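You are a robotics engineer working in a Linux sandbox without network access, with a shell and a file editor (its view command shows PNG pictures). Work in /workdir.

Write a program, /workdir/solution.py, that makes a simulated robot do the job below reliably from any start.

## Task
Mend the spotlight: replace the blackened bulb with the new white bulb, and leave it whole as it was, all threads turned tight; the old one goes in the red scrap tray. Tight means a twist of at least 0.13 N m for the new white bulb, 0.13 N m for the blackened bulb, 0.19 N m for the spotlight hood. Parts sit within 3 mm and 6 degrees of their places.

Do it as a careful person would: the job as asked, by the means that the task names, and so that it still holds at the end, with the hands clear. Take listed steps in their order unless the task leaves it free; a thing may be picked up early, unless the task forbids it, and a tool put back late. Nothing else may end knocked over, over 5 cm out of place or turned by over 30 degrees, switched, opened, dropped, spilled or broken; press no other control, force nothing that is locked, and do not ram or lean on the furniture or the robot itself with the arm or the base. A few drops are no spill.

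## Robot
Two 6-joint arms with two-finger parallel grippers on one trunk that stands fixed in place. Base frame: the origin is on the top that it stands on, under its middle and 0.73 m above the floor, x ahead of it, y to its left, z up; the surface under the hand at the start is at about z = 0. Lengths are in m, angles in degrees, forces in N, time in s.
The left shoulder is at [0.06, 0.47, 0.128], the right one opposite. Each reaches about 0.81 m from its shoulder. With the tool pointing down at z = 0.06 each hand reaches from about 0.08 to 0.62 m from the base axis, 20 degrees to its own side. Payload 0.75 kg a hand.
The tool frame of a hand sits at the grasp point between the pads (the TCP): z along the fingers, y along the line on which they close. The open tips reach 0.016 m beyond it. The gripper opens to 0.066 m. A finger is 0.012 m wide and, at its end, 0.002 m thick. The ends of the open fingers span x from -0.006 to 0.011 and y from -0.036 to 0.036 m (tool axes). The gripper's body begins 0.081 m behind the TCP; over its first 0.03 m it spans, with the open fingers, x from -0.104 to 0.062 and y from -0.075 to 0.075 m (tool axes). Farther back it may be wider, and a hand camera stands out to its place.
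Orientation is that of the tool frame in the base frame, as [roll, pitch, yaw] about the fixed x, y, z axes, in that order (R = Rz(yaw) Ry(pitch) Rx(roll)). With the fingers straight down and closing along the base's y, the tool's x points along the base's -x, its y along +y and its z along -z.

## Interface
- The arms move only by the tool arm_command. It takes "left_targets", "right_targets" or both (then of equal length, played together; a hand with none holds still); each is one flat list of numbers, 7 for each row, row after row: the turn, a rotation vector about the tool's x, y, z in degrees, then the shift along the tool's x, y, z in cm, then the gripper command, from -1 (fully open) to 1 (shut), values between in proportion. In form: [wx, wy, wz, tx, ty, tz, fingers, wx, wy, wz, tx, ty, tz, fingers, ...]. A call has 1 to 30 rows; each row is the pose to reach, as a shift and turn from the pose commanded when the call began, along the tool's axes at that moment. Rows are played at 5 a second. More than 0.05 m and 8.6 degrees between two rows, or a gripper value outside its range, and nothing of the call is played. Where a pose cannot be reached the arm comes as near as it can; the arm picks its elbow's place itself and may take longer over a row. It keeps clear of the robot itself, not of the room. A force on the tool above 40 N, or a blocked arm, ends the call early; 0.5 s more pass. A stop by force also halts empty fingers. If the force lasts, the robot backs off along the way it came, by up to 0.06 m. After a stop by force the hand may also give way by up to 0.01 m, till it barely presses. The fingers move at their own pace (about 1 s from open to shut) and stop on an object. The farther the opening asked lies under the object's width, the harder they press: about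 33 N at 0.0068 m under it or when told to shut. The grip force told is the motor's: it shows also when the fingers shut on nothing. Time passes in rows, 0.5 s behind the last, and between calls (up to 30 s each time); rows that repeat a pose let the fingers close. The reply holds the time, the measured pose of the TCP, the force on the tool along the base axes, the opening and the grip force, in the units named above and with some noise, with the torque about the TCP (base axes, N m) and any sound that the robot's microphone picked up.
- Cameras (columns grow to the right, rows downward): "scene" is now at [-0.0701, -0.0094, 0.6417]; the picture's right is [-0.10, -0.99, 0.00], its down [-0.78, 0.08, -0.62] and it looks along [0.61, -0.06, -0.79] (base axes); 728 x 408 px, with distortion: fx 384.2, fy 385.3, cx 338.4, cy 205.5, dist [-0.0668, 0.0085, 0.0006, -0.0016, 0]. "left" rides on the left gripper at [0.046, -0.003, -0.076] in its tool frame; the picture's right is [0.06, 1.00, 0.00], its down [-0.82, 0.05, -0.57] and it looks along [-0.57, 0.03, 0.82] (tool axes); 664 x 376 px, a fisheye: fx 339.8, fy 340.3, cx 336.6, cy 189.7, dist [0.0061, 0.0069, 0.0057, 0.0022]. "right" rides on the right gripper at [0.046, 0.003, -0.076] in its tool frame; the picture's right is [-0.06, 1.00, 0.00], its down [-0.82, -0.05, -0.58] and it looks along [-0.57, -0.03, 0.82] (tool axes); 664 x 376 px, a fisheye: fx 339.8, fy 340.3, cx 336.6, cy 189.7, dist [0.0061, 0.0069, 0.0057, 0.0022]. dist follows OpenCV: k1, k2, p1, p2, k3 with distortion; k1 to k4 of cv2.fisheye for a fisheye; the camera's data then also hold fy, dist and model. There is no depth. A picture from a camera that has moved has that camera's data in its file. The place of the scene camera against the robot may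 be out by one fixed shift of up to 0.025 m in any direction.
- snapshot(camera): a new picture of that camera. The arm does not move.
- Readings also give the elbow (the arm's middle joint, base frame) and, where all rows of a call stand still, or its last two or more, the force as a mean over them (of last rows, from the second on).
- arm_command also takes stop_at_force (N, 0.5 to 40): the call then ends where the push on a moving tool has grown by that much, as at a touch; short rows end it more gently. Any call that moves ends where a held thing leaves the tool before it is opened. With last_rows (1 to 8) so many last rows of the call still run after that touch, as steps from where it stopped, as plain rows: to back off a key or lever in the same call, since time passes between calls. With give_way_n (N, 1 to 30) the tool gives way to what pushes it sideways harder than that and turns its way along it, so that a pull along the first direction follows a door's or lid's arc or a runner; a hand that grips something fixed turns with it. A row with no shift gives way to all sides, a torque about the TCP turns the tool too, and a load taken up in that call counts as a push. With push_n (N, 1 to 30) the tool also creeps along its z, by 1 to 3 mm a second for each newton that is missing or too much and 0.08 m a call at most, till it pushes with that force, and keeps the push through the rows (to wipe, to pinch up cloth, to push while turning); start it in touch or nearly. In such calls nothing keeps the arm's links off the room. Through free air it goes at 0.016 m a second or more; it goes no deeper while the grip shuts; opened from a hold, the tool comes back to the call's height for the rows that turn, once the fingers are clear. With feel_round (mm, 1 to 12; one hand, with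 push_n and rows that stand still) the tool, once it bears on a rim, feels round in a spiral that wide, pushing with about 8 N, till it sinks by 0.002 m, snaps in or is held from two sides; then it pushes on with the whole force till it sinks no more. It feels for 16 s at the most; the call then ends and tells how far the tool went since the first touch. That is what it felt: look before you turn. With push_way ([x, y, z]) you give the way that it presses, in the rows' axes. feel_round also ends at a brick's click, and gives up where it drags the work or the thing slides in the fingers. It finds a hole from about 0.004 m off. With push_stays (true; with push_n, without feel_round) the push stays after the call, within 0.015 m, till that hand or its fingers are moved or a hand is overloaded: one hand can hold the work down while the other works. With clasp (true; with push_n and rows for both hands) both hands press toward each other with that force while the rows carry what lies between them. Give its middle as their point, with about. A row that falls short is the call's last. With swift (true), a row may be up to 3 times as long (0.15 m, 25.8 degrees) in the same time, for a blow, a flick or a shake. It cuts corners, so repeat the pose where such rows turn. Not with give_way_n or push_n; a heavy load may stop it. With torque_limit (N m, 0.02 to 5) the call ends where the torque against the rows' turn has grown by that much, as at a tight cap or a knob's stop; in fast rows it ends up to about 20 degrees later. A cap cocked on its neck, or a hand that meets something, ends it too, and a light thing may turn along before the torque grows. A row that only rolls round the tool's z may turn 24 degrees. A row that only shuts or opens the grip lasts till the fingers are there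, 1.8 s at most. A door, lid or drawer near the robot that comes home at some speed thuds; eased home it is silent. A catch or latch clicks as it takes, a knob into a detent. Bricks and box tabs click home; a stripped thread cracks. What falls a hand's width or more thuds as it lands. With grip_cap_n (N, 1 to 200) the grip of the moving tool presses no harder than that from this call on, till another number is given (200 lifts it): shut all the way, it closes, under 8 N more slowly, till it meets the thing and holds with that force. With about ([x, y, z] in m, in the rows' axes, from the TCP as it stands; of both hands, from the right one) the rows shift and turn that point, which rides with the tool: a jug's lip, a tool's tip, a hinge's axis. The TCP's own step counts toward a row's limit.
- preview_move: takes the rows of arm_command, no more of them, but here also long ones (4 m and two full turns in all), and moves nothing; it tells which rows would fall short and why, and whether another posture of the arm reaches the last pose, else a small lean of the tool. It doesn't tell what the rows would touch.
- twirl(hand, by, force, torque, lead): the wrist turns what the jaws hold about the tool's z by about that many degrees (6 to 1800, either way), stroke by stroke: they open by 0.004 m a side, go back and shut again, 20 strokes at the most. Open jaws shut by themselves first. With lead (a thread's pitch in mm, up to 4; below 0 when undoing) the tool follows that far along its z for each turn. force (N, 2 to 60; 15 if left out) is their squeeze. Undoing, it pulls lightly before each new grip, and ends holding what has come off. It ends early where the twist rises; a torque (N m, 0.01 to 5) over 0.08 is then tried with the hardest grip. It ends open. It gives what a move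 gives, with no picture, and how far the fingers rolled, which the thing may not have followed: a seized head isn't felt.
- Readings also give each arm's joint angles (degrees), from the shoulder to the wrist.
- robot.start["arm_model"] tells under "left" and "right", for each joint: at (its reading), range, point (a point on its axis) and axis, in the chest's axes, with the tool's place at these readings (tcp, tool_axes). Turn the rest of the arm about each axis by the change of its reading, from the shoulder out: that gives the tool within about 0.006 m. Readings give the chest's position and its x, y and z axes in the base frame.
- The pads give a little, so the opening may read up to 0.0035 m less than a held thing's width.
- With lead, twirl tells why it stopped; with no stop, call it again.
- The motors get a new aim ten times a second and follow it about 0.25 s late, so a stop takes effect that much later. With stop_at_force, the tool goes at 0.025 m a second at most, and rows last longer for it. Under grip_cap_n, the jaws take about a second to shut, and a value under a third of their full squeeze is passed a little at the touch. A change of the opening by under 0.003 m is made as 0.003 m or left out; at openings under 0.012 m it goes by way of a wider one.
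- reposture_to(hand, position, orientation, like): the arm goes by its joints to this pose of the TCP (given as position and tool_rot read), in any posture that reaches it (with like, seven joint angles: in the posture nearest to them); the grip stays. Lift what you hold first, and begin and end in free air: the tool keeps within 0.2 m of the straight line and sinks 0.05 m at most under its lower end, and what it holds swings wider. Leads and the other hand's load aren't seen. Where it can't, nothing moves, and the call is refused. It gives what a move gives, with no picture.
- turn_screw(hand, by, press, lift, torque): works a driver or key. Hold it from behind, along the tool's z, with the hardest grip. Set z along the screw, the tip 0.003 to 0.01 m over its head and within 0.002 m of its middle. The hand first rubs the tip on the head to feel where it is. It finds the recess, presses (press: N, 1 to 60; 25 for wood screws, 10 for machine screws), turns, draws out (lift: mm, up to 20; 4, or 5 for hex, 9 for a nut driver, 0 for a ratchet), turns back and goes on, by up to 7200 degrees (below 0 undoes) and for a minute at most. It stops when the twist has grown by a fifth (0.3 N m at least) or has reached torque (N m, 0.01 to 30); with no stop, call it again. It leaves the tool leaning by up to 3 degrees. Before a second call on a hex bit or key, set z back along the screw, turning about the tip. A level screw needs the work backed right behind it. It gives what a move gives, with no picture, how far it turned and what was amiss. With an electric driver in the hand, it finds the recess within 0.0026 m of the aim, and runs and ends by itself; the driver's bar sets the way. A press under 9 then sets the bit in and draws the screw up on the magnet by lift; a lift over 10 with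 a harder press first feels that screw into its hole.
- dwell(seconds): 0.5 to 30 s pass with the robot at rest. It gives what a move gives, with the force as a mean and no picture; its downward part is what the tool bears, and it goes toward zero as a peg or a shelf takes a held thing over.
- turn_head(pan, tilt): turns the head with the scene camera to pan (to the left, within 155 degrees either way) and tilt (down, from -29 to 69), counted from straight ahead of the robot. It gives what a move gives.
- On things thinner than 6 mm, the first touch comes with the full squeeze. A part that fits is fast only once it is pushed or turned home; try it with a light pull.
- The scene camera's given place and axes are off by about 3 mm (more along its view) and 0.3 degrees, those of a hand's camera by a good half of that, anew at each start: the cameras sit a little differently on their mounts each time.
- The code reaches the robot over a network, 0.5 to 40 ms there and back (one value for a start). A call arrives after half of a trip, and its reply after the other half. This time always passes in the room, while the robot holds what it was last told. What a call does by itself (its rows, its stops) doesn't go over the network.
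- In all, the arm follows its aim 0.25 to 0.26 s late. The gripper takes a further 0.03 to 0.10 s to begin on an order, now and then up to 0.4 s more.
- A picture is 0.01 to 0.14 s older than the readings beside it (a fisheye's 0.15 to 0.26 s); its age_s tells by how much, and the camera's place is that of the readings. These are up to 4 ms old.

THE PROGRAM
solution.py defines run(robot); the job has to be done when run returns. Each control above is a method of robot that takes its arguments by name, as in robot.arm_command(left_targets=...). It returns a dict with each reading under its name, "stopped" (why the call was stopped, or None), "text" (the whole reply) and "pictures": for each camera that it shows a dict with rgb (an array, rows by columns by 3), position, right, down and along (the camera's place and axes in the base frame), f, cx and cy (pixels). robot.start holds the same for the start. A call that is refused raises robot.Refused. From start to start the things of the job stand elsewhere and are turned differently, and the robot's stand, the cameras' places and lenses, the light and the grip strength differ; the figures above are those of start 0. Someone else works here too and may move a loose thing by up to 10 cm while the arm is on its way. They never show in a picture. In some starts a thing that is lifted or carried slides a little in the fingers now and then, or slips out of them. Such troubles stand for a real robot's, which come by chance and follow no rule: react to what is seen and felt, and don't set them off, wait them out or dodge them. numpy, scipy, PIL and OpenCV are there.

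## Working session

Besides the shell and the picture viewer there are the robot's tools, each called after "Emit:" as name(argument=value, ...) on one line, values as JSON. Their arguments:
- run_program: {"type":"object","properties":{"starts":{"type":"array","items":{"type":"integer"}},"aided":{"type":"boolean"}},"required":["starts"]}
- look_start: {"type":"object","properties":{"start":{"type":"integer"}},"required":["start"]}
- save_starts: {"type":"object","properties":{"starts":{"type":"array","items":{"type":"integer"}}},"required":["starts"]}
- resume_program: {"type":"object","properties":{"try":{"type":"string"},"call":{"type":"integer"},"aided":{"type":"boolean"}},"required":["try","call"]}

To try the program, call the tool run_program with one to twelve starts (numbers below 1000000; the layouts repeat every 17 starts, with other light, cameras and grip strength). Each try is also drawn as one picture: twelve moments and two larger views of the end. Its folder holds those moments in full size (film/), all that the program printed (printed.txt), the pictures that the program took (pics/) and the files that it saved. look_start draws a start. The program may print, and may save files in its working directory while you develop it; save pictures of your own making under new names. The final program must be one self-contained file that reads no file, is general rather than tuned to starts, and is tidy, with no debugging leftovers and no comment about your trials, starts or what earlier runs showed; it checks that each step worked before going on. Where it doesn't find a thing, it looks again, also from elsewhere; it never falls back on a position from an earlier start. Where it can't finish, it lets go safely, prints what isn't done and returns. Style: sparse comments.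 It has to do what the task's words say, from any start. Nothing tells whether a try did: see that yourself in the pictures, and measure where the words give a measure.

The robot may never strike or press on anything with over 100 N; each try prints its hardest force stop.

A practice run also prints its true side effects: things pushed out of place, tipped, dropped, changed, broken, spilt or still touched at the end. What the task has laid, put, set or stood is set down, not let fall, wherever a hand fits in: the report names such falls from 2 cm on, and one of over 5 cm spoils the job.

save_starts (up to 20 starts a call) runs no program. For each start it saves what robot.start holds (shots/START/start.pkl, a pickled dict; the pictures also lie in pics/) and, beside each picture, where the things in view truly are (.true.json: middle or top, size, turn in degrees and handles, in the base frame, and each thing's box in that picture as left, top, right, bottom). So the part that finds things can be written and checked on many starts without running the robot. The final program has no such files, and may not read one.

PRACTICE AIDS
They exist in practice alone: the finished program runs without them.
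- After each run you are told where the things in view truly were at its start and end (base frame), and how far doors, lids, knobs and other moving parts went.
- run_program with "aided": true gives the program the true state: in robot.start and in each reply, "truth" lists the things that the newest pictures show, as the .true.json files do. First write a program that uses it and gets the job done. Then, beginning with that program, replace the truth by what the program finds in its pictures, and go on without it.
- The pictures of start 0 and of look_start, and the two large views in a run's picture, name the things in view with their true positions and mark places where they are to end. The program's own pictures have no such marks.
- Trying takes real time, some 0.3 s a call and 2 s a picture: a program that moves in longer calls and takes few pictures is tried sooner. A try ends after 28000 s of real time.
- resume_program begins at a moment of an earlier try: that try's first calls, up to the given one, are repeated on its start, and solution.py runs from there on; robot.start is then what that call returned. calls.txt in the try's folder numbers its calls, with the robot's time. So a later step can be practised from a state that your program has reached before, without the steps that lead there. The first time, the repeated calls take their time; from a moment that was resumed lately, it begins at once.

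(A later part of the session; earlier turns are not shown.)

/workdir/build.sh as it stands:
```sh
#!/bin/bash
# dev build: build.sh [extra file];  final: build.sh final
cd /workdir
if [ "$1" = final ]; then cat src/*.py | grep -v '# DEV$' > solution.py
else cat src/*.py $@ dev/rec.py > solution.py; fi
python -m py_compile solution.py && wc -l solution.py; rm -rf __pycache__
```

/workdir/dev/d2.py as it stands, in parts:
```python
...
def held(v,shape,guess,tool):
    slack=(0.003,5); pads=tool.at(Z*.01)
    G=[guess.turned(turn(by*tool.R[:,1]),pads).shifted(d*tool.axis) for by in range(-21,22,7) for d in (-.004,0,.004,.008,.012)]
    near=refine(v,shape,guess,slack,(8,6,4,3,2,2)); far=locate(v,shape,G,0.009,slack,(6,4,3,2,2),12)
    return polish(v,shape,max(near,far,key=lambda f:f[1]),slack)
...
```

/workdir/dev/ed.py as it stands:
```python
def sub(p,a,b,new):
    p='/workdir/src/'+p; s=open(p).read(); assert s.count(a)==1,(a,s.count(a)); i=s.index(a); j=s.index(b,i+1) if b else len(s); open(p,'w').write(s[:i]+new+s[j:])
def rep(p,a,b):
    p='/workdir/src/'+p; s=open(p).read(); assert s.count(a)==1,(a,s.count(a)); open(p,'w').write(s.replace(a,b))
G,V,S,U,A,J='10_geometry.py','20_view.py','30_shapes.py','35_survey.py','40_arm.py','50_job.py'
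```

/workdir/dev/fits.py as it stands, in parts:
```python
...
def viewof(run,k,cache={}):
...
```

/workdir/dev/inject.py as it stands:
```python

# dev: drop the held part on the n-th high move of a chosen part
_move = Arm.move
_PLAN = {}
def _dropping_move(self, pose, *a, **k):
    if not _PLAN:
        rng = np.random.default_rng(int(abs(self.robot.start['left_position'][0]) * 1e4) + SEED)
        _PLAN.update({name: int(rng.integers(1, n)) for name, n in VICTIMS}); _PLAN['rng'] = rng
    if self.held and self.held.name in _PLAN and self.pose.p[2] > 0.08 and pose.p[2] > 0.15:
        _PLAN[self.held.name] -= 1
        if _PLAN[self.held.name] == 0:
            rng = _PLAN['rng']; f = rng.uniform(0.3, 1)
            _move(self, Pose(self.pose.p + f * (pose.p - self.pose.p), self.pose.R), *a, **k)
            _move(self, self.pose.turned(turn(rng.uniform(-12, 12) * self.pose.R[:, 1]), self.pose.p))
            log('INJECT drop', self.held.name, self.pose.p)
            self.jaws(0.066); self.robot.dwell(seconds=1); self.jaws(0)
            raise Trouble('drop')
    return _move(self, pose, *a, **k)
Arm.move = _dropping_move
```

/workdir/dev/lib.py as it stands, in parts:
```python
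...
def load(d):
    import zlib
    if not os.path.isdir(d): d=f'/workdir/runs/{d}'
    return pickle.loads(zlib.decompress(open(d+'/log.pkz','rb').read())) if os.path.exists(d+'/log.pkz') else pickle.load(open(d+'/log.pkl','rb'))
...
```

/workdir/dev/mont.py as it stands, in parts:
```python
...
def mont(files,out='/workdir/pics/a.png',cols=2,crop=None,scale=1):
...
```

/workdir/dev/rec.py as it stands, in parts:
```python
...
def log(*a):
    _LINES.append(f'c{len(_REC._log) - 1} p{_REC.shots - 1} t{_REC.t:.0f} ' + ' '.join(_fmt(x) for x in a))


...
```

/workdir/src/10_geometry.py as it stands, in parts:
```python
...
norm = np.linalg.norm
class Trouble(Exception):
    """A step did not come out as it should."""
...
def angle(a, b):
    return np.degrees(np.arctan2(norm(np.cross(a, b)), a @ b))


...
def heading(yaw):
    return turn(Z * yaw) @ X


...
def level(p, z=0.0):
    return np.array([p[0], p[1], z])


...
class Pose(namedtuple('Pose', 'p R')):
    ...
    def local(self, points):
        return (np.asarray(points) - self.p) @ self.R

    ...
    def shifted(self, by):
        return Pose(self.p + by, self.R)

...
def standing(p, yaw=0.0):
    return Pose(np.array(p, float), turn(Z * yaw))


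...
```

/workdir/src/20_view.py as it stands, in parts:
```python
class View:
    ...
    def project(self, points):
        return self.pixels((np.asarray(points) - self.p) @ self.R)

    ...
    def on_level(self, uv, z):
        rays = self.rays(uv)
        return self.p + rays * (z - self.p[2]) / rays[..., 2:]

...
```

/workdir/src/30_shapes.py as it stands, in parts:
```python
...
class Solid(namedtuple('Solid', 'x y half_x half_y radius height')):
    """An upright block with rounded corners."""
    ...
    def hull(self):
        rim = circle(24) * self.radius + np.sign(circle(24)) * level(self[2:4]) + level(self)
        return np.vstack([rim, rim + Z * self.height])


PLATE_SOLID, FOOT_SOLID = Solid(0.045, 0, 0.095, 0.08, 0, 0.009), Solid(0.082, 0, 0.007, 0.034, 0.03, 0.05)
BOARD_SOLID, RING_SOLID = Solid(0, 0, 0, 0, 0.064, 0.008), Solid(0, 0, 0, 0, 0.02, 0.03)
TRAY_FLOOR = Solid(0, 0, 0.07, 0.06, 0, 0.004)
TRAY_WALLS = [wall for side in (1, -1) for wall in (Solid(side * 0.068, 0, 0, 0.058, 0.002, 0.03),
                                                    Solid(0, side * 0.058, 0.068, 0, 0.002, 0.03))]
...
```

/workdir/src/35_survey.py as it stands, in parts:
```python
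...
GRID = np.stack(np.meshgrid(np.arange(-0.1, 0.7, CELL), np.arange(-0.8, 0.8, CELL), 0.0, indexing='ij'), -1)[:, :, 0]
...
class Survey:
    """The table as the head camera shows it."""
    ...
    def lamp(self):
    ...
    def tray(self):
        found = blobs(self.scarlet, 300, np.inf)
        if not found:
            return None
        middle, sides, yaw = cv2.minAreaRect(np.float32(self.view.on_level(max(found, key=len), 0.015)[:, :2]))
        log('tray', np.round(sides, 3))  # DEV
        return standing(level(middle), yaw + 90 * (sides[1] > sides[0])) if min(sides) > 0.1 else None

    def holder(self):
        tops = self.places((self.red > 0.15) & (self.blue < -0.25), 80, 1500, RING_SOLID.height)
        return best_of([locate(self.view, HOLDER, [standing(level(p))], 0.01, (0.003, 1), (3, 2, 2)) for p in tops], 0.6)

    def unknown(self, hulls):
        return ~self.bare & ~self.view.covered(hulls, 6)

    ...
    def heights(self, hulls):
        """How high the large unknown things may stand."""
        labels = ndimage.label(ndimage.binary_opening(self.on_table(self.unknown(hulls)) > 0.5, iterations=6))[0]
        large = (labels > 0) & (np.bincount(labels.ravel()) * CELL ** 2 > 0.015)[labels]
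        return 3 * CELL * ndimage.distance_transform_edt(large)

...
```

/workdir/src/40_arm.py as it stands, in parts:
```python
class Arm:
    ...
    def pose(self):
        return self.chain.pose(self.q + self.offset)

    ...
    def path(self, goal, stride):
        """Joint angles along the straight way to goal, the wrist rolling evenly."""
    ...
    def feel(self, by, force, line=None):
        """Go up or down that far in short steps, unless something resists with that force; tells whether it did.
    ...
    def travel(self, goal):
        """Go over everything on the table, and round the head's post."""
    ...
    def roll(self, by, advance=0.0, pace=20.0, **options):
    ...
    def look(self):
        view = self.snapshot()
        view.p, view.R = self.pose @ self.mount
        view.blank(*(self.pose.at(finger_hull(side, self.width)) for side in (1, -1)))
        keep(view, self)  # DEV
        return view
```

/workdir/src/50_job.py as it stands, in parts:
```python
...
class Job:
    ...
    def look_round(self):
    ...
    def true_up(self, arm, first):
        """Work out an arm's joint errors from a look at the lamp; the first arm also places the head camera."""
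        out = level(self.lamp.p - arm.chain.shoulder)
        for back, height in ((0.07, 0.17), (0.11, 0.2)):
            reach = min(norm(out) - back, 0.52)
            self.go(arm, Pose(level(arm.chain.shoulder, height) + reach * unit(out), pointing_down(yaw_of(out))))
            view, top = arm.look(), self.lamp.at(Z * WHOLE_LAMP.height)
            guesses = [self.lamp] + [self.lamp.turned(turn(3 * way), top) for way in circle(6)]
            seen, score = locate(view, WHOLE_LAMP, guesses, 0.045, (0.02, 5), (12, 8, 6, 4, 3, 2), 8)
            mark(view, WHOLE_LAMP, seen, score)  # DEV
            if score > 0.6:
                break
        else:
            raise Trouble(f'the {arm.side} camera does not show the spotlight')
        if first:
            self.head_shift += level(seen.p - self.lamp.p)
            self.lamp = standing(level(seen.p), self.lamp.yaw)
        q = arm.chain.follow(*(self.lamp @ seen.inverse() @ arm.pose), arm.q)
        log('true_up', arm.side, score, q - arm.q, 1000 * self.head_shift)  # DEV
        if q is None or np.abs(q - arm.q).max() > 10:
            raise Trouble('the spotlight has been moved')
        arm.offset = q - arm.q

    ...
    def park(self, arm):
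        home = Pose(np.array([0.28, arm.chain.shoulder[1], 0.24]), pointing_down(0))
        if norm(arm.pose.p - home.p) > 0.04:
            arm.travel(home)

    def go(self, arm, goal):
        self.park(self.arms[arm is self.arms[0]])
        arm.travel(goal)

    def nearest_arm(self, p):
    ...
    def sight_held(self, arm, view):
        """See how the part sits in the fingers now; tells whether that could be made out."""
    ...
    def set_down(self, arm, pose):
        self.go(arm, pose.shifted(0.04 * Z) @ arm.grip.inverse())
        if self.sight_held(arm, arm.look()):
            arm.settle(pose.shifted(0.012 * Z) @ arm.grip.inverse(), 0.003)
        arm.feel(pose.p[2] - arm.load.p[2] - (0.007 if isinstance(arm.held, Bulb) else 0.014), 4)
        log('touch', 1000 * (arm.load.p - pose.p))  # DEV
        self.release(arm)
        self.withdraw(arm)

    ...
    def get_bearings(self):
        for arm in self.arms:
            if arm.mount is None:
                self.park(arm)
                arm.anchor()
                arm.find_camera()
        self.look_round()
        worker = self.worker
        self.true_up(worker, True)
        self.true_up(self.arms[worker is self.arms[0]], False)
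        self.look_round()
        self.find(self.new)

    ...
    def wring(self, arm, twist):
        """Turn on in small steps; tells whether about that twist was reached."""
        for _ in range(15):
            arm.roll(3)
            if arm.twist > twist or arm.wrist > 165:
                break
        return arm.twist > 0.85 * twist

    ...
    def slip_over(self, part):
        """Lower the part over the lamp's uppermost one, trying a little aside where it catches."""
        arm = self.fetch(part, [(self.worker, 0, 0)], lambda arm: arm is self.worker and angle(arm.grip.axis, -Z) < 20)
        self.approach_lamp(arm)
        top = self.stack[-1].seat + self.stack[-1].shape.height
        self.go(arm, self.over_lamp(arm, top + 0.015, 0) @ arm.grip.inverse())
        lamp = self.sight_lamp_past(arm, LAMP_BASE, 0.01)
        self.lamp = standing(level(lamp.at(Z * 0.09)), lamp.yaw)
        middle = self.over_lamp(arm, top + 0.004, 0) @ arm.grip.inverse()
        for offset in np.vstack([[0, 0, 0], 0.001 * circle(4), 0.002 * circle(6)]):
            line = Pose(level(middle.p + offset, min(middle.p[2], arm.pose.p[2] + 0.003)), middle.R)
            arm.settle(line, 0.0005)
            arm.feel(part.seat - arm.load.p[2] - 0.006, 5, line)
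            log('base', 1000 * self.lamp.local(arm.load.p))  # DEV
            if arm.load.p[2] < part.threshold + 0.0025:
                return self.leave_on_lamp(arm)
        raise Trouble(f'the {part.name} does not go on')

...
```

```bash
cd /workdir; python - <<'EOF'
import sys; sys.path.insert(0,'/workdir/dev')
from lib import *
for run,c in (('029_start45',193),('029_start50',199)):
    L=load(run); print(L[c-1][2]['left_joint angles'])
EOF
grep -hE "^c19[0-9] .*(held|tray plan)" runs/029_start{45,50}/log.txt | cut -c1-140; awk '{split($1,a,"c"); if (a[2]>=255 && a[2]<=335) print}' runs/029_start47/log.txt | grep -vE "settle|trim" | cut -c1-130 | head -40
```

```text
[47.3, 26.7, 0.0, 90.1, -3.9, 106.7, 24.4]
[44.9, 30.7, 0.0, 84.7, 1.1, 109.3, 3.9]
c193 p24 t285 held blackened bulb 0.7457 [-19.7  -1.9   1.9] 20.24
c191 p22 t260 tray plan left [2.511 2.619 2.372 -inf]
c191 p22 t260 tray plan left [2.511 2.619 2.372 -inf]
c199 p24 t286 held blackened bulb 0.8089 [-20.2   0.    2.4] 19.07
c256 p31 t362 lamp+ new bulb 0.7394 7.5 [300.    7.5  88.7] -1.09 0.2132
c260 p32 t367 lamp+ new bulb 0.6849 6.75 [300.2   6.6  88.6] -1.1 0.2115
c262 p32 t369 shut new bulb 0.0377 [-3.   5.2 -0.2] [-0.172 -0.004 -0.208]
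c263 p32 t372   roll 200.5 149.1 0.05888 [-3.3  5.1  3.4] 0.0377 [299.9   6.9  91. ]
c265 p32 t376   roll -304.6 -154.3 0.01963 [-1.4  3.4 -0.6] 0.0505 [300.6   5.3  91.4]
c267 p33 t377 lamp+ new bulb 0.7415 6 [300.2   6.6  87.9] -1.012 0.2548
c272 p33 t382 shut new bulb 0.0374 [ 2.1 -3.2  3.2] [ 1.2  0.1 -1. ]
c273 p33 t386   roll 304.5 149.4 0.01906 [-2.3  4.3  4.2] 0.0374 [297.3  10.   88.4]
c275 p33 t390   roll -305 -154.8 0.009039 [-0.9  0.8 -1.3] 0.0513 [299.    8.5  89.1]
c277 p34 t391 lamp+ new bulb 0.7666 3.75 [298.9   8.7  88.2] -2.097 0.2687
c282 p34 t396 shut new bulb 0.0377 [ 1.2 -1.3 -2.9] [ 0.141  0.122 -0.224]
c283 p34 t400   roll 305.2 149.4 0.03639 [0.5 0.4 0.3] 0.0377 [297.9  10.8  87.2]
c285 p34 t404   roll -305.1 -154.5 0.0122 [ 1.5 -1.2 -0.1] 0.0505 [297.4  10.2  87.3]
c287 p35 t405 lamp+ new bulb 0.7728 1.5 [298.1  10.2  88.1] -2.799 0.3204
c290 p35 t408 shut new bulb 0.0371 [-0.3 -2.2  0.3] [0.178 0.486 0.612]
c291 p35 t412 REPLY stopped in row 16 (left hand): the torque grew by the amount asked; the commanded pose is now the measured one
c291 p35 t412   roll 304.8 114.2 -0.1518 [-0.1  1.9  0.1] 0.0377 [298.3  11.4  86.1]
c292 p35 t413   roll 3 114.6 0.2167 [-0.6  1.7 -0.3] 0.0377 [298.4  11.4  86.1]
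c293 p35 t413   roll 3 117.3 0.2457 [-0.7  0.6  0.5] 0.0377 [298.4  11.4  86.1]
c294 p35 t414   roll 3 120.2 0.2365 [ 1.5 -2.7 -0.5] 0.0377 [298.4  11.4  86. ]
c295 p35 t415   roll 3 123.2 0.2453 [ 1.4 -2.9 -0.2] 0.0377 [298.4  11.4  86. ]
c296 p35 t416   roll 3 126 0.2554 [-1.2  1.4 -0.2] 0.0377 [298.4  11.4  86. ]
c297 p35 t416   roll 3 126.3 0.7273 [ 0.4 -1.1 -0.4] 0.0377 [298.4  11.4  86. ]
c304 p36 t423 lamp+ new bulb 0.8315 -1.5 [297.8  11.9  89. ] -3.389 0.3388
c304 p36 t423 pick lens left 0 [2.029]
c309 p37 t431 sight lens 0.7391 [114.6 185.9   3.4] [-0.148  0.118 -0.799] 0.004864
c313 p38 t435 sight lens 0.7168 [114.6 185.1   2.4] [-0.  -0.8 -1.1] 0.0007729
c317 p38 t439 shut lens 0.0476 [ 1. -1.  0.] [0.086 0.542 0.006]
c322 p39 t445 held lens 0.7473 [ 0.394  0.189 -0.199] 0.2177
c322 p39 t445 lamp 0.8098 [297.2  11.8  70.3] [297.9  11.9   0. ] 0.1515
c326 p40 t450 held lens 0.7315 [-0.047 -0.124  0.057] 0.2944
c326 p40 t450 lamp 0.9081 [297.7  12.4  66.8] [297.9  11.9   0. ] 0.09176
```

```bash
cd /workdir; for d in runs/029_start*; do awk '$4=="roll"&&$5=="3"{printf "%.2f ",$7; f=1; next} f{print ""; f=0} $4=="roll"{p=$6}' $d/log.txt; done | cut -c1-100
```

```text
0.22 0.27 0.24 0.28 0.50 
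0.07 0.30 0.36 0.38 0.41 0.31 0.20 0.38 0.61 
0.15 0.19 0.24 0.23 0.31 0.35 
0.13 0.31 0.36 0.37 0.38 0.51 
0.20 0.23 0.27 0.20 0.38 
0.20 0.29 0.31 0.36 0.41 0.34 0.49 
0.17 0.26 0.24 0.27 0.67 
0.19 0.26 0.29 0.29 0.12 0.32 0.36 0.35 0.49 
0.15 0.21 0.21 0.22 0.23 0.26 0.43 
0.16 0.26 0.32 0.32 0.37 0.46 
0.12 0.27 0.29 0.26 0.39 
0.13 0.32 0.34 0.33 0.36 0.39 0.24 0.43 
0.20 0.19 0.28 0.25 0.27 0.60 
0.15 0.31 0.30 0.34 0.37 0.46 
0.22 0.25 0.24 0.25 0.26 0.73 
0.26 0.24 0.29 0.33 0.37 0.37 0.57 
0.24 0.22 0.26 0.24 0.26 0.49 
0.04 0.39 0.37 0.48 
0.18 0.21 0.19 0.28 0.26 0.54 
0.10 0.29 0.39 0.40 0.38 0.49 
0.14 0.22 0.29 0.28 0.28 0.56 
0.11 0.32 0.35 0.36 0.38 0.72 
0.18 0.23 0.22 0.34 
0.12 0.34 0.38 0.34 0.36 0.77 
```

```bash
cd /workdir; cat > /tmp/e5.py <<'EOF'
import sys; sys.path.insert(0,'/workdir/dev')
from ed import *
rep(J,"""        for _ in range(15):
            arm.roll(3)
""","""        for _ in range(22):
            arm.roll(2)
""")
rep(J,"            if arm.load.p[2] < part.threshold + 0.0025:","            if lamp.local(arm.load.p)[2] < part.threshold + 0.0025:")
rep(J,"arm.feel(part.seat - arm.load.p[2] - 0.006, 5, line)","arm.feel(part.seat - lamp.local(arm.load.p)[2] - 0.005, 5, line)")
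rep(J,"log('base', 1000 * self.lamp.local(arm.load.p))","log('base', 1000 * lamp.local(arm.load.p))")
rep(J,"""        if self.sight_held(arm, arm.look()):
            arm.settle""","""        if self.sight_held(arm, arm.look()):
            if angle(arm.load.axis, pose.axis) > 12:
                raise Trouble(f'the {arm.held.name} has slid in the fingers')
            arm.settle""")
EOF
python /tmp/e5.py; ./build.sh; python -c "
from PIL import Image
im=Image.open('/workdir/runs/029_start47/film.png'); print(im.size)"; ls runs/029_start47/film
```

```text
1554 solution.py
(1280, 1000)
00_0s.png
01_24s.png
02_59s.png
03_84s.png
04_128s.png
05_160s.png
06_227s.png
07_274s.png
08_368s.png
09_458s.png
10_596s.png
11_604s.png
```

View /workdir/runs/029_start47/film.png

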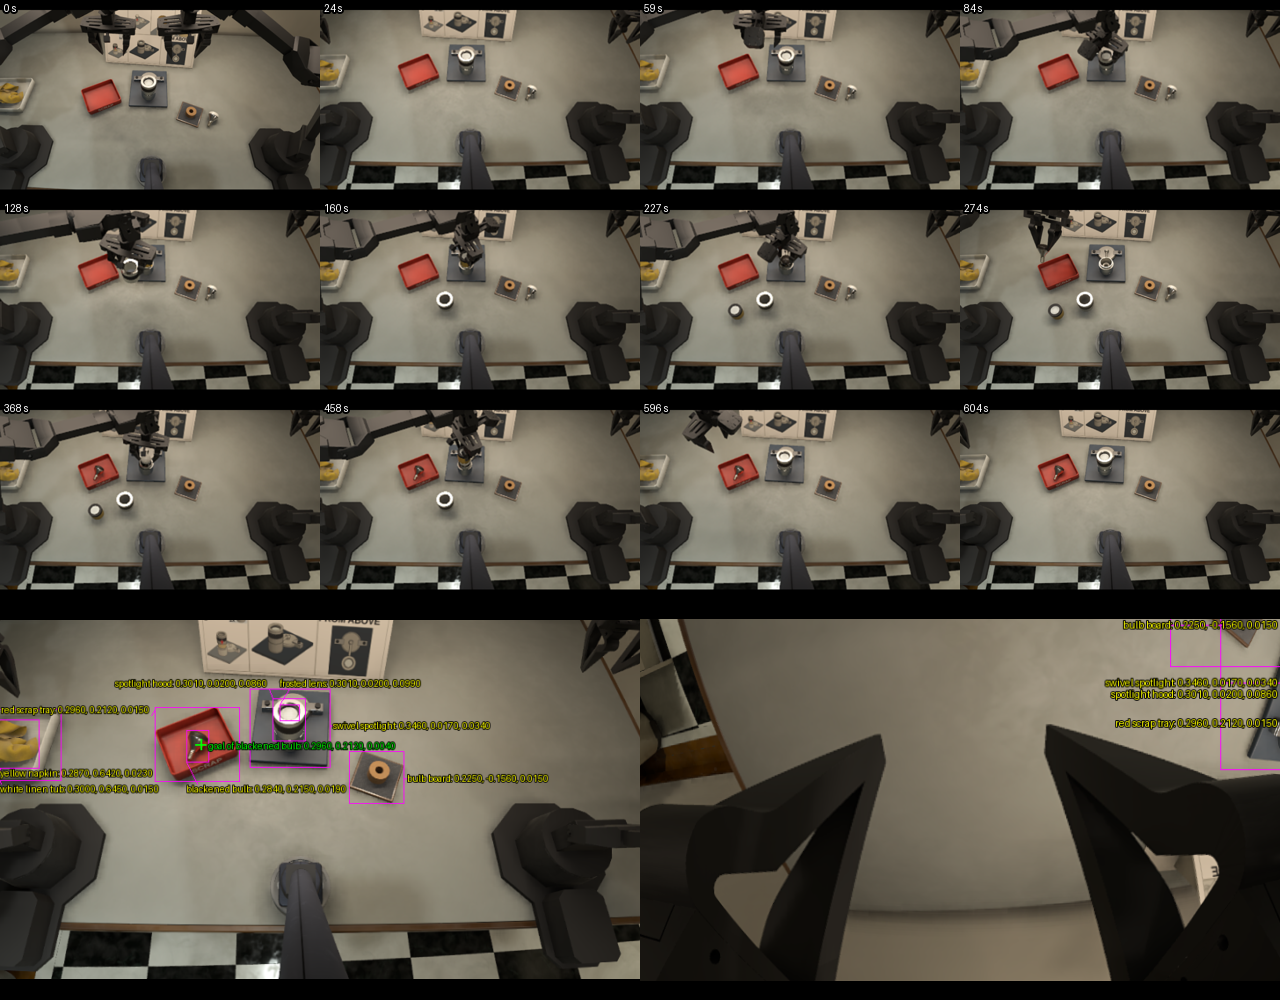

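```bash
cd /workdir; cat > /tmp/e6.py <<'EOF'
import sys; sys.path.insert(0,'/workdir/dev')
from ed import *
rep(J,"""        out = level(self.lamp.p - arm.chain.shoulder)
""","""        arm.offset = np.zeros(6)
        out = level(self.lamp.p - arm.chain.shoulder)
""")
rep(J,"""        self.true_up(self.arms[worker is self.arms[0]], False)
        self.look_round()
""","""        self.true_up(self.other(worker), False)
        before = self.lamp.p
        self.look_round()
        log('lamp again', 1000 * (self.lamp.p - before))  # DEV
        if norm(self.lamp.p - before) > 0.005:
            raise Trouble('the spotlight has been moved')
""")
rep(J,"""        self.park(self.arms[arm is self.arms[0]])
        arm.travel(goal)
""","""        self.park(self.other(arm))
        arm.travel(goal)

    def other(self, arm):
        return self.arms[arm is self.arms[0]]
""")
rep(J,"log('true_up', arm.side, score, q - arm.q,","log('true_up', arm.side, score, None if q is None else q - arm.q,")
EOF
python /tmp/e6.py; cat > dev/shift.py <<'EOF'


# dev: fake "someone moved it" by shifting the belief just before the arm sets out
_EV = {}
def _event(job, key):
    if not _EV:
        _EV['rng'] = np.random.default_rng(int(abs(job.robot.start['left_position'][0]) * 1e4) + SEED)
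    if key in _EV:
        return None
    _EV[key] = 1; rng = _EV['rng']
    if rng.random() > PSHIFT:
        return None
    by = heading(rng.uniform(0, 360)) * rng.uniform(0.015, 0.1)
    log('INJECT shift', key, by)
    return by
def _wrap(name, keyf, victimf):
    f = getattr(Job, name)
    def g(self, *a, **k):
        by = _event(self, name + keyf(self, *a))
        if by is not None:
            o, at = victimf(self, *a)
            setattr(o, at, getattr(o, at).shifted(by))
        return f(self, *a, **k)
    setattr(Job, name, g)
_wrap('true_up', lambda s, arm, first: str(first), lambda s, *a: (s, 'lamp'))
_wrap('take_off', lambda s, arm, part: part.name, lambda s, *a: (s, 'lamp'))
_wrap('tighten', lambda s, part: part.name, lambda s, *a: (s, 'lamp'))
_wrap('approach_lamp', lambda s, arm: arm.held.name, lambda s, *a: (s, 'lamp'))
_wrap('into_tray', lambda s, arm: '', lambda s, *a: (s, 'tray'))
_wrap('pick_up', lambda s, part, ways: part.name, lambda s, part, ways: (part, 'pose'))
EOF
cat > dev/v.py <<'EOF'

SEED = 0
PSHIFT = 0.3
VICTIMS = [('lens', 12), ('new bulb', 6)]
EOF
./build.sh dev/v.py dev/inject.py dev/shift.py
```

```text
1615 solution.py
```

Emit:
run_program(starts=[52,53,54,55,56,57,58,59], aided=true)

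```text
start 52: the program ran to its end; ended at 1254 s after 787 calls; force stops 0; side effects: none; picture: runs/030_start52/film.png
truly, at the start (base frame, m): swivel spotlight middle [0.165, -0.058, 0.034], turned -90.0 degrees; frosted lens middle [0.12, -0.058, 0.099], turned -90.0 degrees; new white bulb middle [0.215, -0.256, 0.018], turned -43.0 degrees; spotlight hood middle [0.12, -0.058, 0.086], turned -90.0 degrees; dud tray top [0.287, 0.208, 0.004], turned -95.0 degrees; bulb board middle [0.271, -0.258, 0.015], turned -74.0 degrees; red scrap tray middle [0.287, 0.208, 0.015], turned -95.0 degrees; leaflet middle [0.56, 0.023, 0.133], turned -106.0 degrees
truly, at the end (base frame, m): swivel spotlight middle [0.164, -0.059, 0.034], turned -89.0 degrees; reflector collar middle [0.119, -0.059, 0.082], turned -88.0 degrees; frosted lens middle [0.119, -0.059, 0.099], turned -88.0 degrees; spotlight hood middle [0.369, -0.003, 0.026], turned -106.0 degrees; blackened bulb middle [0.299, 0.246, 0.019], turned -123.0 degrees; dud tray top [0.287, 0.208, 0.004], turned -95.0 degrees; yellow napkin middle [0.287, 0.592, 0.023], its own corners [[0.274, 0.602, 0.007], [0.323, 0.527, 0.005], [0.292, 0.556, 0.046], [0.3, 0.644, 0.005]], 15% lying open; white linen tub middle [0.3, 0.595, 0.015], turned -90.0 degrees; bulb board middle [0.271, -0.258, 0.015], turned -74.0 degrees; red scrap tray middle [0.287, 0.208, 0.015], turned -95.0 degrees
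Trying to find the things: the spotlight has been moved
Trying to screw the new bulb in: drop
Trying to screw the new bulb in: the spotlight is not as it was
Trying to screw the hood on: the hood cannot be taken
Trying to screw the hood on: the hood is not where it was
Trying to screw the hood on: the hood cannot be taken
Trying to screw the hood on: the hood cannot be taken
Trying to screw the hood on: the hood is not where it was
Trying to screw the hood on: the hood cannot be taken
Not done: screw the hood on, clear the hands

start 53: the program ran to its end; ended at 968 s after 661 calls; force stops 0; side effects: none; picture: runs/030_start53/film.png
truly, at the start (base frame, m): swivel spotlight middle [0.2, -0.02, 0.034], turned -86.0 degrees; frosted lens middle [0.155, -0.023, 0.099], turned -86.0 degrees; new white bulb middle [0.295, -0.182, 0.018], turned -96.0 degrees; spotlight hood middle [0.155, -0.023, 0.086], turned -86.0 degrees; dud tray top [0.234, 0.191, 0.004], turned -59.0 degrees; red scrap tray middle [0.234, 0.191, 0.015], turned -59.0 degrees; leaflet middle [0.512, 0.008, 0.133], turned -90.0 degrees; bulb board middle [0.278, -0.238, 0.015], turned -115.0 degrees
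truly, at the end (base frame, m): swivel spotlight middle [0.199, -0.022, 0.034], turned -85.0 degrees; frosted lens middle [0.153, -0.026, 0.099], turned -88.0 degrees; new white bulb middle [0.154, -0.026, 0.058], turned 172.0 degrees; spotlight hood middle [0.154, -0.026, 0.086], turned -86.0 degrees; blackened bulb middle [0.247, 0.219, 0.019], turned -122.0 degrees; dud tray top [0.234, 0.191, 0.004], turned -59.0 degrees; yellow napkin middle [0.287, 0.592, 0.023], its own corners [[0.274, 0.602, 0.007], [0.323, 0.527, 0.005], [0.292, 0.556, 0.046], [0.3, 0.644, 0.005]], 15% lying open; white linen tub middle [0.3, 0.595, 0.015], turned -90.0 degrees; bulb board middle [0.278, -0.238, 0.015], turned -115.0 degrees; red scrap tray middle [0.234, 0.191, 0.015], turned -59.0 degrees
Trying to find the things: the spotlight has been moved
Trying to screw the new bulb in: the new bulb is not where it was
Trying to screw the new bulb in: the new bulb is not where it was
Trying to screw the new bulb in: drop
Trying to screw the hood on: the spotlight is not as it was

start 54: the program ran to its end; ended at 580 s after 363 calls; force stops 0; side effects: none; picture: runs/030_start54/film.png
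truly, at the start (base frame, m): swivel spotlight middle [0.349, -0.057, 0.034], turned -103.0 degrees; frosted lens middle [0.305, -0.047, 0.099], turned -103.0 degrees; new white bulb middle [0.283, -0.248, 0.023], turned -151.0 degrees; spotlight hood middle [0.305, -0.047, 0.086], turned -103.0 degrees; dud tray top [0.201, 0.15, 0.004], turned -59.0 degrees; bulb board middle [0.257, -0.228, 0.015], turned -79.0 degrees; red scrap tray middle [0.201, 0.15, 0.015], turned -59.0 degrees; leaflet middle [0.602, -0.034, 0.133], turned -90.0 degrees
truly, at the end (base frame, m): swivel spotlight middle [0.349, -0.058, 0.034], turned -103.0 degrees; reflector collar middle [0.123, -0.195, 0.014], turned -91.0 degrees; frosted lens middle [0.123, -0.195, 0.031], turned -91.0 degrees; new white bulb middle [0.34, -0.088, 0.027], turned -170.0 degrees; spotlight hood middle [0.149, -0.087, 0.026], turned -100.0 degrees; blackened bulb middle [0.197, 0.157, 0.019], turned -24.0 degrees; dud tray top [0.201, 0.152, 0.004], turned -59.0 degrees; yellow napkin middle [0.287, 0.592, 0.023], its own corners [[0.274, 0.602, 0.007], [0.323, 0.527, 0.005], [0.292, 0.556, 0.046], [0.3, 0.644, 0.005]], 15% lying open; white linen tub middle [0.3, 0.595, 0.015], turned -90.0 degrees; bulb board middle [0.257, -0.228, 0.015], turned -79.0 degrees; red scrap tray middle [0.201, 0.152, 0.015], turned -59.0 degrees
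Trying to find the things: the spotlight has been moved
Trying to put the blackened bulb in the tray: the tray has been moved
Trying to screw the new bulb in: the new bulb is not where it was
Trying to screw the new bulb in: drop
Trying to screw the new bulb in: the new bulb cannot be taken
Trying to screw the new bulb in: the new bulb cannot be taken
Trying to screw the new bulb in: the new bulb cannot be taken
Trying to screw the new bulb in: the new bulb cannot be taken
Not done: screw the new bulb in, put the lens back, screw the hood on, clear the hands

start 55: the program ran to its end; ended at 872 s after 599 calls; force stops 0; side effects: none; picture: runs/030_start55/film.png
truly, at the start (base frame, m): swivel spotlight middle [0.16, 0.169, 0.034], turned -112.0 degrees; frosted lens middle [0.118, 0.186, 0.099], turned -112.0 degrees; new white bulb middle [0.289, -0.043, 0.023], turned 82.0 degrees; spotlight hood middle [0.118, 0.186, 0.086], turned -112.0 degrees; dud tray top [0.272, 0.414, 0.004], turned -72.0 degrees; red scrap tray middle [0.272, 0.414, 0.015], turned -72.0 degrees
truly, at the end (base frame, m): swivel spotlight middle [0.159, 0.17, 0.034], turned -112.0 degrees; reflector collar middle [0.117, 0.187, 0.082], turned -112.0 degrees; frosted lens middle [0.117, 0.187, 0.099], turned -111.0 degrees; spotlight hood middle [0.32, 0.085, 0.026], turned -83.0 degrees; blackened bulb middle [0.266, 0.411, 0.019], turned -87.0 degrees; dud tray top [0.272, 0.414, 0.004], turned -72.0 degrees; red scrap tray middle [0.272, 0.414, 0.015], turned -72.0 degrees; yellow napkin middle [0.287, 0.792, 0.023], its own corners [[0.274, 0.802, 0.007], [0.323, 0.727, 0.005], [0.292, 0.756, 0.046], [0.3, 0.844, 0.005]], 15% lying open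; white linen tub middle [0.3, 0.795, 0.015], turned -90.0 degrees
Trying to find the things: the right camera does not show the spotlight
Trying to put the blackened bulb in the tray: the spotlight is not as it was
Trying to put the blackened bulb in the tray: the tray has been moved
Trying to put the blackened bulb in the tray: there is no room to put the blackened bulb down
Trying to screw the new bulb in: the new bulb is not where it was
Trying to screw the hood on: the hood is not where it was
Trying to screw the hood on: the hood cannot be taken
Trying to screw the hood on: the hood cannot be taken
Trying to screw the hood on: the hood cannot be taken
Trying to screw the hood on: the hood cannot be taken
Trying to screw the hood on: the hood cannot be taken
Not done: screw the hood on, clear the hands

start 56: the program ran to its end; ended at 727 s after 411 calls; force stops 0; side effects: none; picture: runs/030_start56/film.png
truly, at the start (base frame, m): swivel spotlight middle [0.311, -0.023, 0.034], turned -96.0 degrees; frosted lens middle [0.266, -0.019, 0.099], turned -96.0 degrees; new white bulb middle [0.301, -0.199, 0.015], turned -110.0 degrees; spotlight hood middle [0.266, -0.019, 0.086], turned -96.0 degrees; dud tray top [0.288, 0.179, 0.004], turned -70.0 degrees; bulb board middle [0.208, -0.236, 0.015], turned -69.0 degrees; red scrap tray middle [0.288, 0.179, 0.015], turned -70.0 degrees; leaflet middle [0.573, -0.023, 0.133], turned -99.0 degrees
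truly, at the end (base frame, m): swivel spotlight middle [0.31, -0.024, 0.034], turned -96.0 degrees; reflector collar middle [0.306, -0.34, 0.014], turned -126.0 degrees; frosted lens middle [0.306, -0.34, 0.031], turned -126.0 degrees; new white bulb middle [0.422, -0.134, 0.015], turned 90.0 degrees; spotlight hood middle [0.115, -0.129, 0.026], turned -68.0 degrees; blackened bulb middle [0.28, 0.183, 0.019], turned -64.0 degrees; dud tray top [0.288, 0.179, 0.004], turned -70.0 degrees; yellow napkin middle [0.287, 0.592, 0.023], its own corners [[0.274, 0.602, 0.007], [0.323, 0.527, 0.005], [0.292, 0.556, 0.046], [0.3, 0.644, 0.005]], 15% lying open; white linen tub middle [0.3, 0.595, 0.015], turned -90.0 degrees; bulb board middle [0.208, -0.236, 0.015], turned -69.0 degrees; red scrap tray middle [0.288, 0.179, 0.015], turned -70.0 degrees
Trying to take off the lens: the right arm does not reach [0.297 0.062 0.142]
Trying to screw the new bulb in: the new bulb is not where it was
Trying to screw the new bulb in: drop
Trying to screw the new bulb in: the new bulb is not where it was
Trying to screw the new bulb in: the new bulb is not where it was
Trying to screw the new bulb in: the new bulb cannot be taken
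Trying to screw the new bulb in: the new bulb is not where it was
Not done: screw the new bulb in, put the lens back, screw the hood on, clear the hands

start 57: the program ran to its end; ended at 764 s after 574 calls; force stops 0; side effects: none; picture: runs/030_start57/film.png
truly, at the start (base frame, m): swivel spotlight middle [0.302, -0.016, 0.034], turned -95.0 degrees; frosted lens middle [0.257, -0.012, 0.099], turned -95.0 degrees; new white bulb middle [0.173, -0.197, 0.018], turned 19.0 degrees; spotlight hood middle [0.257, -0.012, 0.086], turned -95.0 degrees; dud tray top [0.25, 0.246, 0.004], turned -110.0 degrees; bulb board middle [0.225, -0.187, 0.015], turned -99.0 degrees; red scrap tray middle [0.25, 0.246, 0.015], turned -110.0 degrees; leaflet middle [0.529, 0.015, 0.133], turned -89.0 degrees
truly, at the end (base frame, m): swivel spotlight middle [0.301, -0.017, 0.034], turned -94.0 degrees; reflector collar middle [0.256, -0.014, 0.082], turned -100.0 degrees; frosted lens middle [0.256, -0.013, 0.099], turned -98.0 degrees; new white bulb middle [0.256, -0.014, 0.058], turned -38.0 degrees; spotlight hood middle [0.256, -0.014, 0.086], turned -134.0 degrees; blackened bulb middle [0.256, 0.28, 0.019], turned -142.0 degrees; dud tray top [0.25, 0.246, 0.004], turned -110.0 degrees; yellow napkin middle [0.237, 0.642, 0.023], its own corners [[0.224, 0.652, 0.007], [0.273, 0.577, 0.005], [0.242, 0.606, 0.046], [0.25, 0.694, 0.005]], 15% lying open; white linen tub middle [0.25, 0.645, 0.015], turned -90.0 degrees; red scrap tray middle [0.25, 0.246, 0.015], turned -110.0 degrees; bulb board middle [0.225, -0.187, 0.015], turned -99.0 degrees
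Trying to find the things: the spotlight has been moved
Trying to take off the lens: drop
Trying to screw the new bulb in: the spotlight is not as it was
Trying to screw the hood on: the hood is not where it was

start 58: the program ran to its end; ended at 779 s after 441 calls; force stops 0; side effects: none; picture: runs/030_start58/film.png
truly, at the start (base frame, m): swivel spotlight middle [0.157, 0.077, 0.034], turned -89.0 degrees; frosted lens middle [0.112, 0.076, 0.099], turned -89.0 degrees; new white bulb middle [0.285, -0.097, 0.023], turned 48.0 degrees; spotlight hood middle [0.112, 0.076, 0.086], turned -89.0 degrees; dud tray top [0.277, 0.296, 0.004], turned -81.0 degrees; bulb board middle [0.278, -0.136, 0.015], turned -108.0 degrees; leaflet middle [0.541, -0.033, 0.133], turned -80.0 degrees; red scrap tray middle [0.277, 0.296, 0.015], turned -81.0 degrees; yellow napkin middle [0.287, 0.692, 0.023], its own corners [[0.274, 0.702, 0.007], [0.323, 0.627, 0.005], [0.292, 0.656, 0.046], [0.3, 0.744, 0.005]], 15% lying open; white linen tub middle [0.3, 0.695, 0.015], turned -90.0 degrees
truly, at the end (base frame, m): swivel spotlight middle [0.157, 0.077, 0.034], turned -89.0 degrees; reflector collar middle [0.329, 0.046, 0.014], turned -56.0 degrees; frosted lens middle [0.328, 0.047, 0.031], turned -56.0 degrees; new white bulb middle [0.059, -0.011, 0.019], turned 8.0 degrees; spotlight hood middle [0.114, 0.249, 0.026], turned -83.0 degrees; blackened bulb middle [0.245, 0.283, 0.019], turned 12.0 degrees; dud tray top [0.277, 0.296, 0.004], turned -81.0 degrees; red scrap tray middle [0.277, 0.296, 0.015], turned -81.0 degrees; yellow napkin middle [0.287, 0.692, 0.023], its own corners [[0.274, 0.702, 0.007], [0.323, 0.627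, 0.005], [0.292, 0.656, 0.046], [0.3, 0.744, 0.005]], 15% lying open; white linen tub middle [0.3, 0.695, 0.015], turned -90.0 degrees; bulb board middle [0.278, -0.136, 0.015], turned -108.0 degrees
Trying to find the things: the spotlight has been moved
Trying to put the blackened bulb in the tray: the blackened bulb has slid in the fingers
Trying to put the blackened bulb in the tray: the blackened bulb has slid in the fingers
Trying to put the blackened bulb in the tray: the blackened bulb has slid in the fingers
Trying to put the blackened bulb in the tray: the blackened bulb has slid in the fingers
Trying to put the blackened bulb in the tray: there is no room to put the blackened bulb down
Trying to screw the new bulb in: the new bulb cannot be taken
Trying to screw the new bulb in: drop
Trying to screw the new bulb in: the new bulb is not where it was
Trying to screw the new bulb in: the right arm does not reach [ 0.266 -0.152  0.17 ]
Trying to screw the new bulb in: the right arm does not reach [ 0.266 -0.152  0.17 ]
Trying to screw the new bulb in: the right arm does not reach [ 0.266 -0.152  0.17 ]
Not done: screw the new bulb in, put the lens back, screw the hood on, clear the hands

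start 59: the program ran to its end; ended at 931 s after 514 calls; force stops 0; side effects: none; picture: runs/030_start59/film.png
truly, at the start (base frame, m): swivel spotlight middle [0.27, -0.098, 0.034], turned -107.0 degrees; frosted lens middle [0.227, -0.085, 0.099], turned -107.0 degrees; new white bulb middle [0.243, -0.289, 0.023], turned 81.0 degrees; spotlight hood middle [0.227, -0.085, 0.086], turned -107.0 degrees; dud tray top [0.246, 0.11, 0.004], turned -82.0 degrees; yellow napkin middle [0.287, 0.542, 0.023], its own corners [[0.274, 0.552, 0.007], [0.323, 0.477, 0.005], [0.292, 0.506, 0.046], [0.3, 0.594, 0.005]], 15% lying open; white linen tub middle [0.3, 0.545, 0.015], turned -90.0 degrees; bulb board middle [0.277, -0.283, 0.015], turned -79.0 degrees; leaflet middle [0.539, -0.099, 0.133], turned -81.0 degrees
truly, at the end (base frame, m): swivel spotlight middle [0.27, -0.098, 0.034], turned -107.0 degrees; reflector collar middle [0.069, -0.17, 0.014], turned 9.0 degrees; frosted lens middle [0.069, -0.17, 0.031], turned 15.0 degrees; new white bulb middle [0.037, -0.338, 0.015], turned 48.0 degrees; spotlight hood middle [0.125, -0.241, 0.026], turned -136.0 degrees; blackened bulb middle [0.237, 0.118, 0.019], turned 10.0 degrees; dud tray top [0.246, 0.11, 0.004], turned -82.0 degrees; yellow napkin middle [0.287, 0.542, 0.023], its own corners [[0.274, 0.552, 0.007], [0.323, 0.477, 0.005], [0.292, 0.506, 0.046], [0.3, 0.594, 0.005]], 15% lying open; white linen tub middle [0.3, 0.545, 0.015], turned -90.0 degrees; bulb board middle [0.277, -0.283, 0.015], turned -79.0 degrees; red scrap tray middle [0.246, 0.11, 0.015], turned -82.0 degrees
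Trying to find the things: the right camera does not show the spotlight
Trying to take off the hood: the spotlight is not as it was
Trying to take off the hood: the right arm was stopped: stopped in row 8 (right hand): the held thing left the tool; the commanded pose is now the measured one
Trying to screw the new bulb in: drop
Trying to screw the new bulb in: the new bulb is not where it was
Trying to screw the new bulb in: the new bulb is not where it was
Trying to screw the new bulb in: the new bulb is not where it was
Trying to screw the new bulb in: the new bulb is not where it was
Trying to screw the new bulb in: the new bulb is not where it was
Not done: screw the new bulb in, put the lens back, screw the hood on, clear the hands
```

```bash
cd /workdir; cat > dev/part.sh <<'EOF'
#!/bin/bash
# part.sh RUN_startS from to [pattern] [n]
awk -v a=$2 -v b=$3 '{c=substr($1,2)+0; if (c>=a && c<=b) print}' /workdir/runs/$1/log.txt | grep -E "${4:-INJECT|on lamp|inspect|pick|spot|held|TROUBLE|sight|shut}" | awk '!/spot .*-inf/' | sed 's/-inf /. /g' | cut -c1-140 | head -${5:-22}
EOF
chmod +x dev/part.sh; for s in 52 55; do c=$(grep "shift pick_uphood" runs/030_start$s/log.txt | cut -d' ' -f1 | tr -d c); echo == $s; dev/part.sh 030_start$s $c 9999 "" 14; done
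```

```text
== 52
== 55
c501 p60 t706 INJECT shift pick_uphood [-0.022 -0.067  0.   ]
c501 p60 t706 pick hood left 0 [2.039]
c506 p61 t713 sight hood 0.05681 [319.3  29.8  -2. ] [14.8 10.   0.4] 0.0008495
c506 p61 t713 TROUBLE screw the hood on the hood is not where it was mount:1388 slip_over:1395 fetch:1265 g:1520 pick_up:1233 grasp:1141 clo
c518 p63 t733 on lamp hood 0.5019 0.8352 0.2842
c522 p64 t739 inspect hood 0.8095 [0.327 0.087 0.029] 5.996 0.418
c522 p64 t739 pick hood left 0 [-inf]
c522 p64 t739 pick hood left 0 [. . . . . . . . . . . . . . . . . . . . . . . . . . . . . . . . . . . . . . . . . . . -inf]
c522 p64 t739 TROUBLE screw the hood on the hood cannot be taken mount:1388 slip_over:1395 fetch:1272
c534 p66 t760 on lamp hood 0.4954 0.8154 0.2921
c538 p67 t766 inspect hood 0.8183 [0.327 0.087 0.029] -84.09 0.1873
c538 p67 t766 pick hood left 0 [-inf]
c538 p67 t766 pick hood left 0 [. . . . . . . . . . . . . . . . . . . . . . . . . . . . . . . . . . . . . . . . . . . -inf]
c538 p67 t766 TROUBLE screw the hood on the hood cannot be taken mount:1388 slip_over:1395 fetch:1272
```

```bash
cd /workdir; c=$(grep "TROUBLE screw the hood" runs/030_start52/log.txt | head -1| cut -d' ' -f1 | tr -d c); dev/part.sh 030_start52 $((c-1)) 9999 "" 10; cat > /tmp/t6.py <<'EOF'
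import sys; sys.path.insert(0,'/workdir/dev')
from fits import *
out=[]
for run,p in (('030_start55',62),('030_start52',int(sys.argv[1]))):
    v=viewof(run,p); import lib; lib.log=lambda *a:None
    S=Survey(v); lamp=S.lamp(); lamp=standing(v.on_level(v.project(lamp.p),0),lamp.yaw); tray=S.tray(); h=S.holder()
    hulls=[lamp.at(s.hull()) for s in (Solid(0,0,0,0,.029,.107),FOOT_SOLID,PLATE_SOLID)]+[tray.at(s.hull()) for s in TRAY_WALLS+[TRAY_FLOOR]]+([h.at(s.hull()) for s in (BOARD_SOLID,RING_SOLID)] if h else [])
    H=S.heights(hulls); u=S.unknown(hulls); im=v.rgb.copy(); im[u]=im[u]*.6+[0,0,100]
    for x,y in v.project(GRID[H>.005]).astype(int):
        if 0<=x<im.shape[1] and 0<=y<im.shape[0]: im[y,x]=255,0,0
    out.append(im)
mont(out,cols=2,scale=1)
EOF
python /tmp/t6.py $(awk -v a=$c '{c=substr($1,2)+0; if (c>=a && $4=="survey") {print substr($2,2); exit}}' runs/030_start52/log.txt)
```

```text
c544 p66 t777 pick hood right 0 [-inf]
c544 p66 t777 pick hood left 0 [. . . . . . . . . . . . . . . . . . . . . . . . . . . . . . . . . . . . . . . . . . . -inf]
c544 p66 t777 TROUBLE screw the hood on the hood cannot be taken mount:1388 slip_over:1395 fetch:1272
c558 p68 t804 on lamp hood 0.4468 0.8311 0.2861
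c569 p70 t839 inspect hood 0.4088 [0.201 0.018 0.034] 89.67 93.77
c574 p71 t844 inspect hood 0.5099 [0.202 0.014 0.041] 89.42 98.84
c574 p71 t844 pick hood right 0 [-inf]
c574 p71 t844 pick hood left -52 [. . . . -2.596 . . . . . . . . . -1.854 -1.968 . . . . . . . . . . . . . -4.021 -4.404 . . . . . . . . . -
c579 p72 t852 sight hood 0.2033 [210.2  -4.1  44.2] [ 8.2 13.7 -1.3] 97.09
c579 p72 t852 TROUBLE screw the hood on the hood is not where it was mount:1388 slip_over:1395 fetch:1265 g:1520 pick_up:1233 grasp:1141 clo
```

View /workdir/pics/a.png

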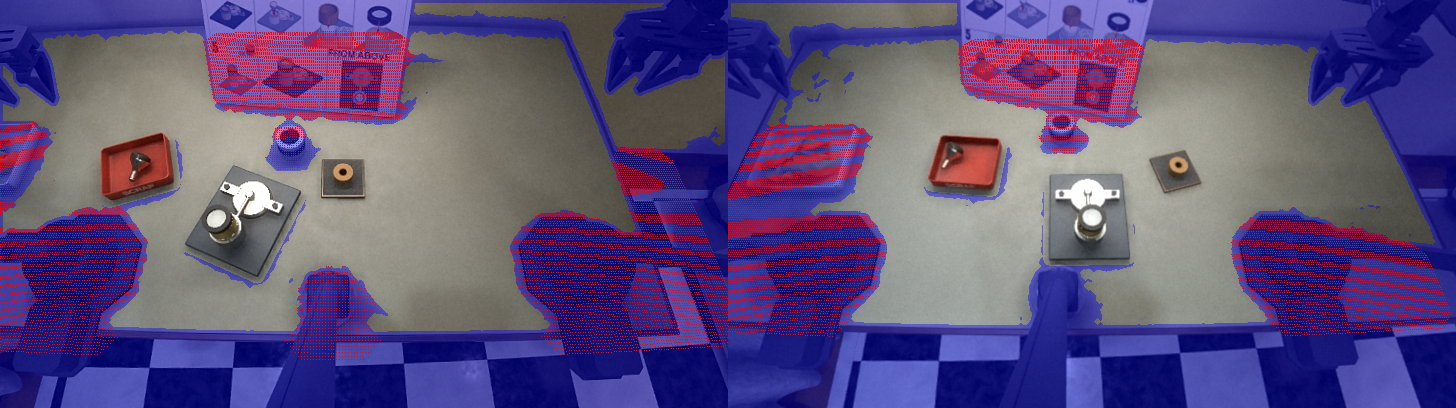

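```bash
cd /workdir; dev/part.sh 030_start52 0 550 "INJECT|spot|inspect hood|TROUBLE" 14; python - <<'EOF'
import sys; sys.path.insert(0,'/workdir/dev')
from lib import *
L=load('030_start52'); last=None
for i,(n,kw,r) in enumerate(L):
    for t in r.get('truth',[]):
        if t['name']=='spotlight hood' and t['centre'][2]<.03:
            if last is None or norm(np.array(t['centre'])-last)>.004: print(i,t['centre']); last=np.array(t['centre'])
EOF
```

```text
c11 p2 t11 INJECT shift true_upTrue [0.035 0.011 0.   ]
c27 p5 t41 TROUBLE find the things the spotlight has been moved get_bearings:1290
c116 p17 t183 spot 0 [ 0.325 -0.04   0.   ] 5.973
c140 p19 t211 inspect hood 0.148 [ 0.346 -0.014  0.008] -1.331 176.7
c145 p20 t216 inspect hood 0.3115 [ 0.349 -0.     0.015] -135.5 168.5
c155 p22 t246 inspect hood 0.4261 [0.203 0.014 0.032] 86.57 101.9
c160 p23 t251 inspect hood 0.4974 [0.204 0.014 0.039] 89.14 98.5
c165 p24 t256 inspect hood 0.3839 [0.203 0.019 0.032] 89.49 91.82
c170 p25 t261 inspect hood 0.4644 [0.203 0.016 0.036] 88.79 102.1
c177 p26 t275 inspect hood 0.4884 [ 0.212 -0.108  0.026] -87.16 97.96
c182 p27 t280 inspect hood 0.5284 [ 0.211 -0.095  0.036] 90.79 84.44
c198 p29 t296 spot 0 [ 0.4   -0.255  0.   ] 5.966
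c312 p41 t467 INJECT drop new bulb [ 0.183 -0.188  0.17 ]
c315 p41 t471 TROUBLE screw the new bulb in drop mount:1388 stand_bulb:1331 g:1520 approach_lamp:1066 hover:999 go:952 travel:805 _dropping_
130 [0.339, -0.052, 0.029]
138 [0.355, -0.026, 0.026]
139 [0.369, -0.003, 0.026]
```

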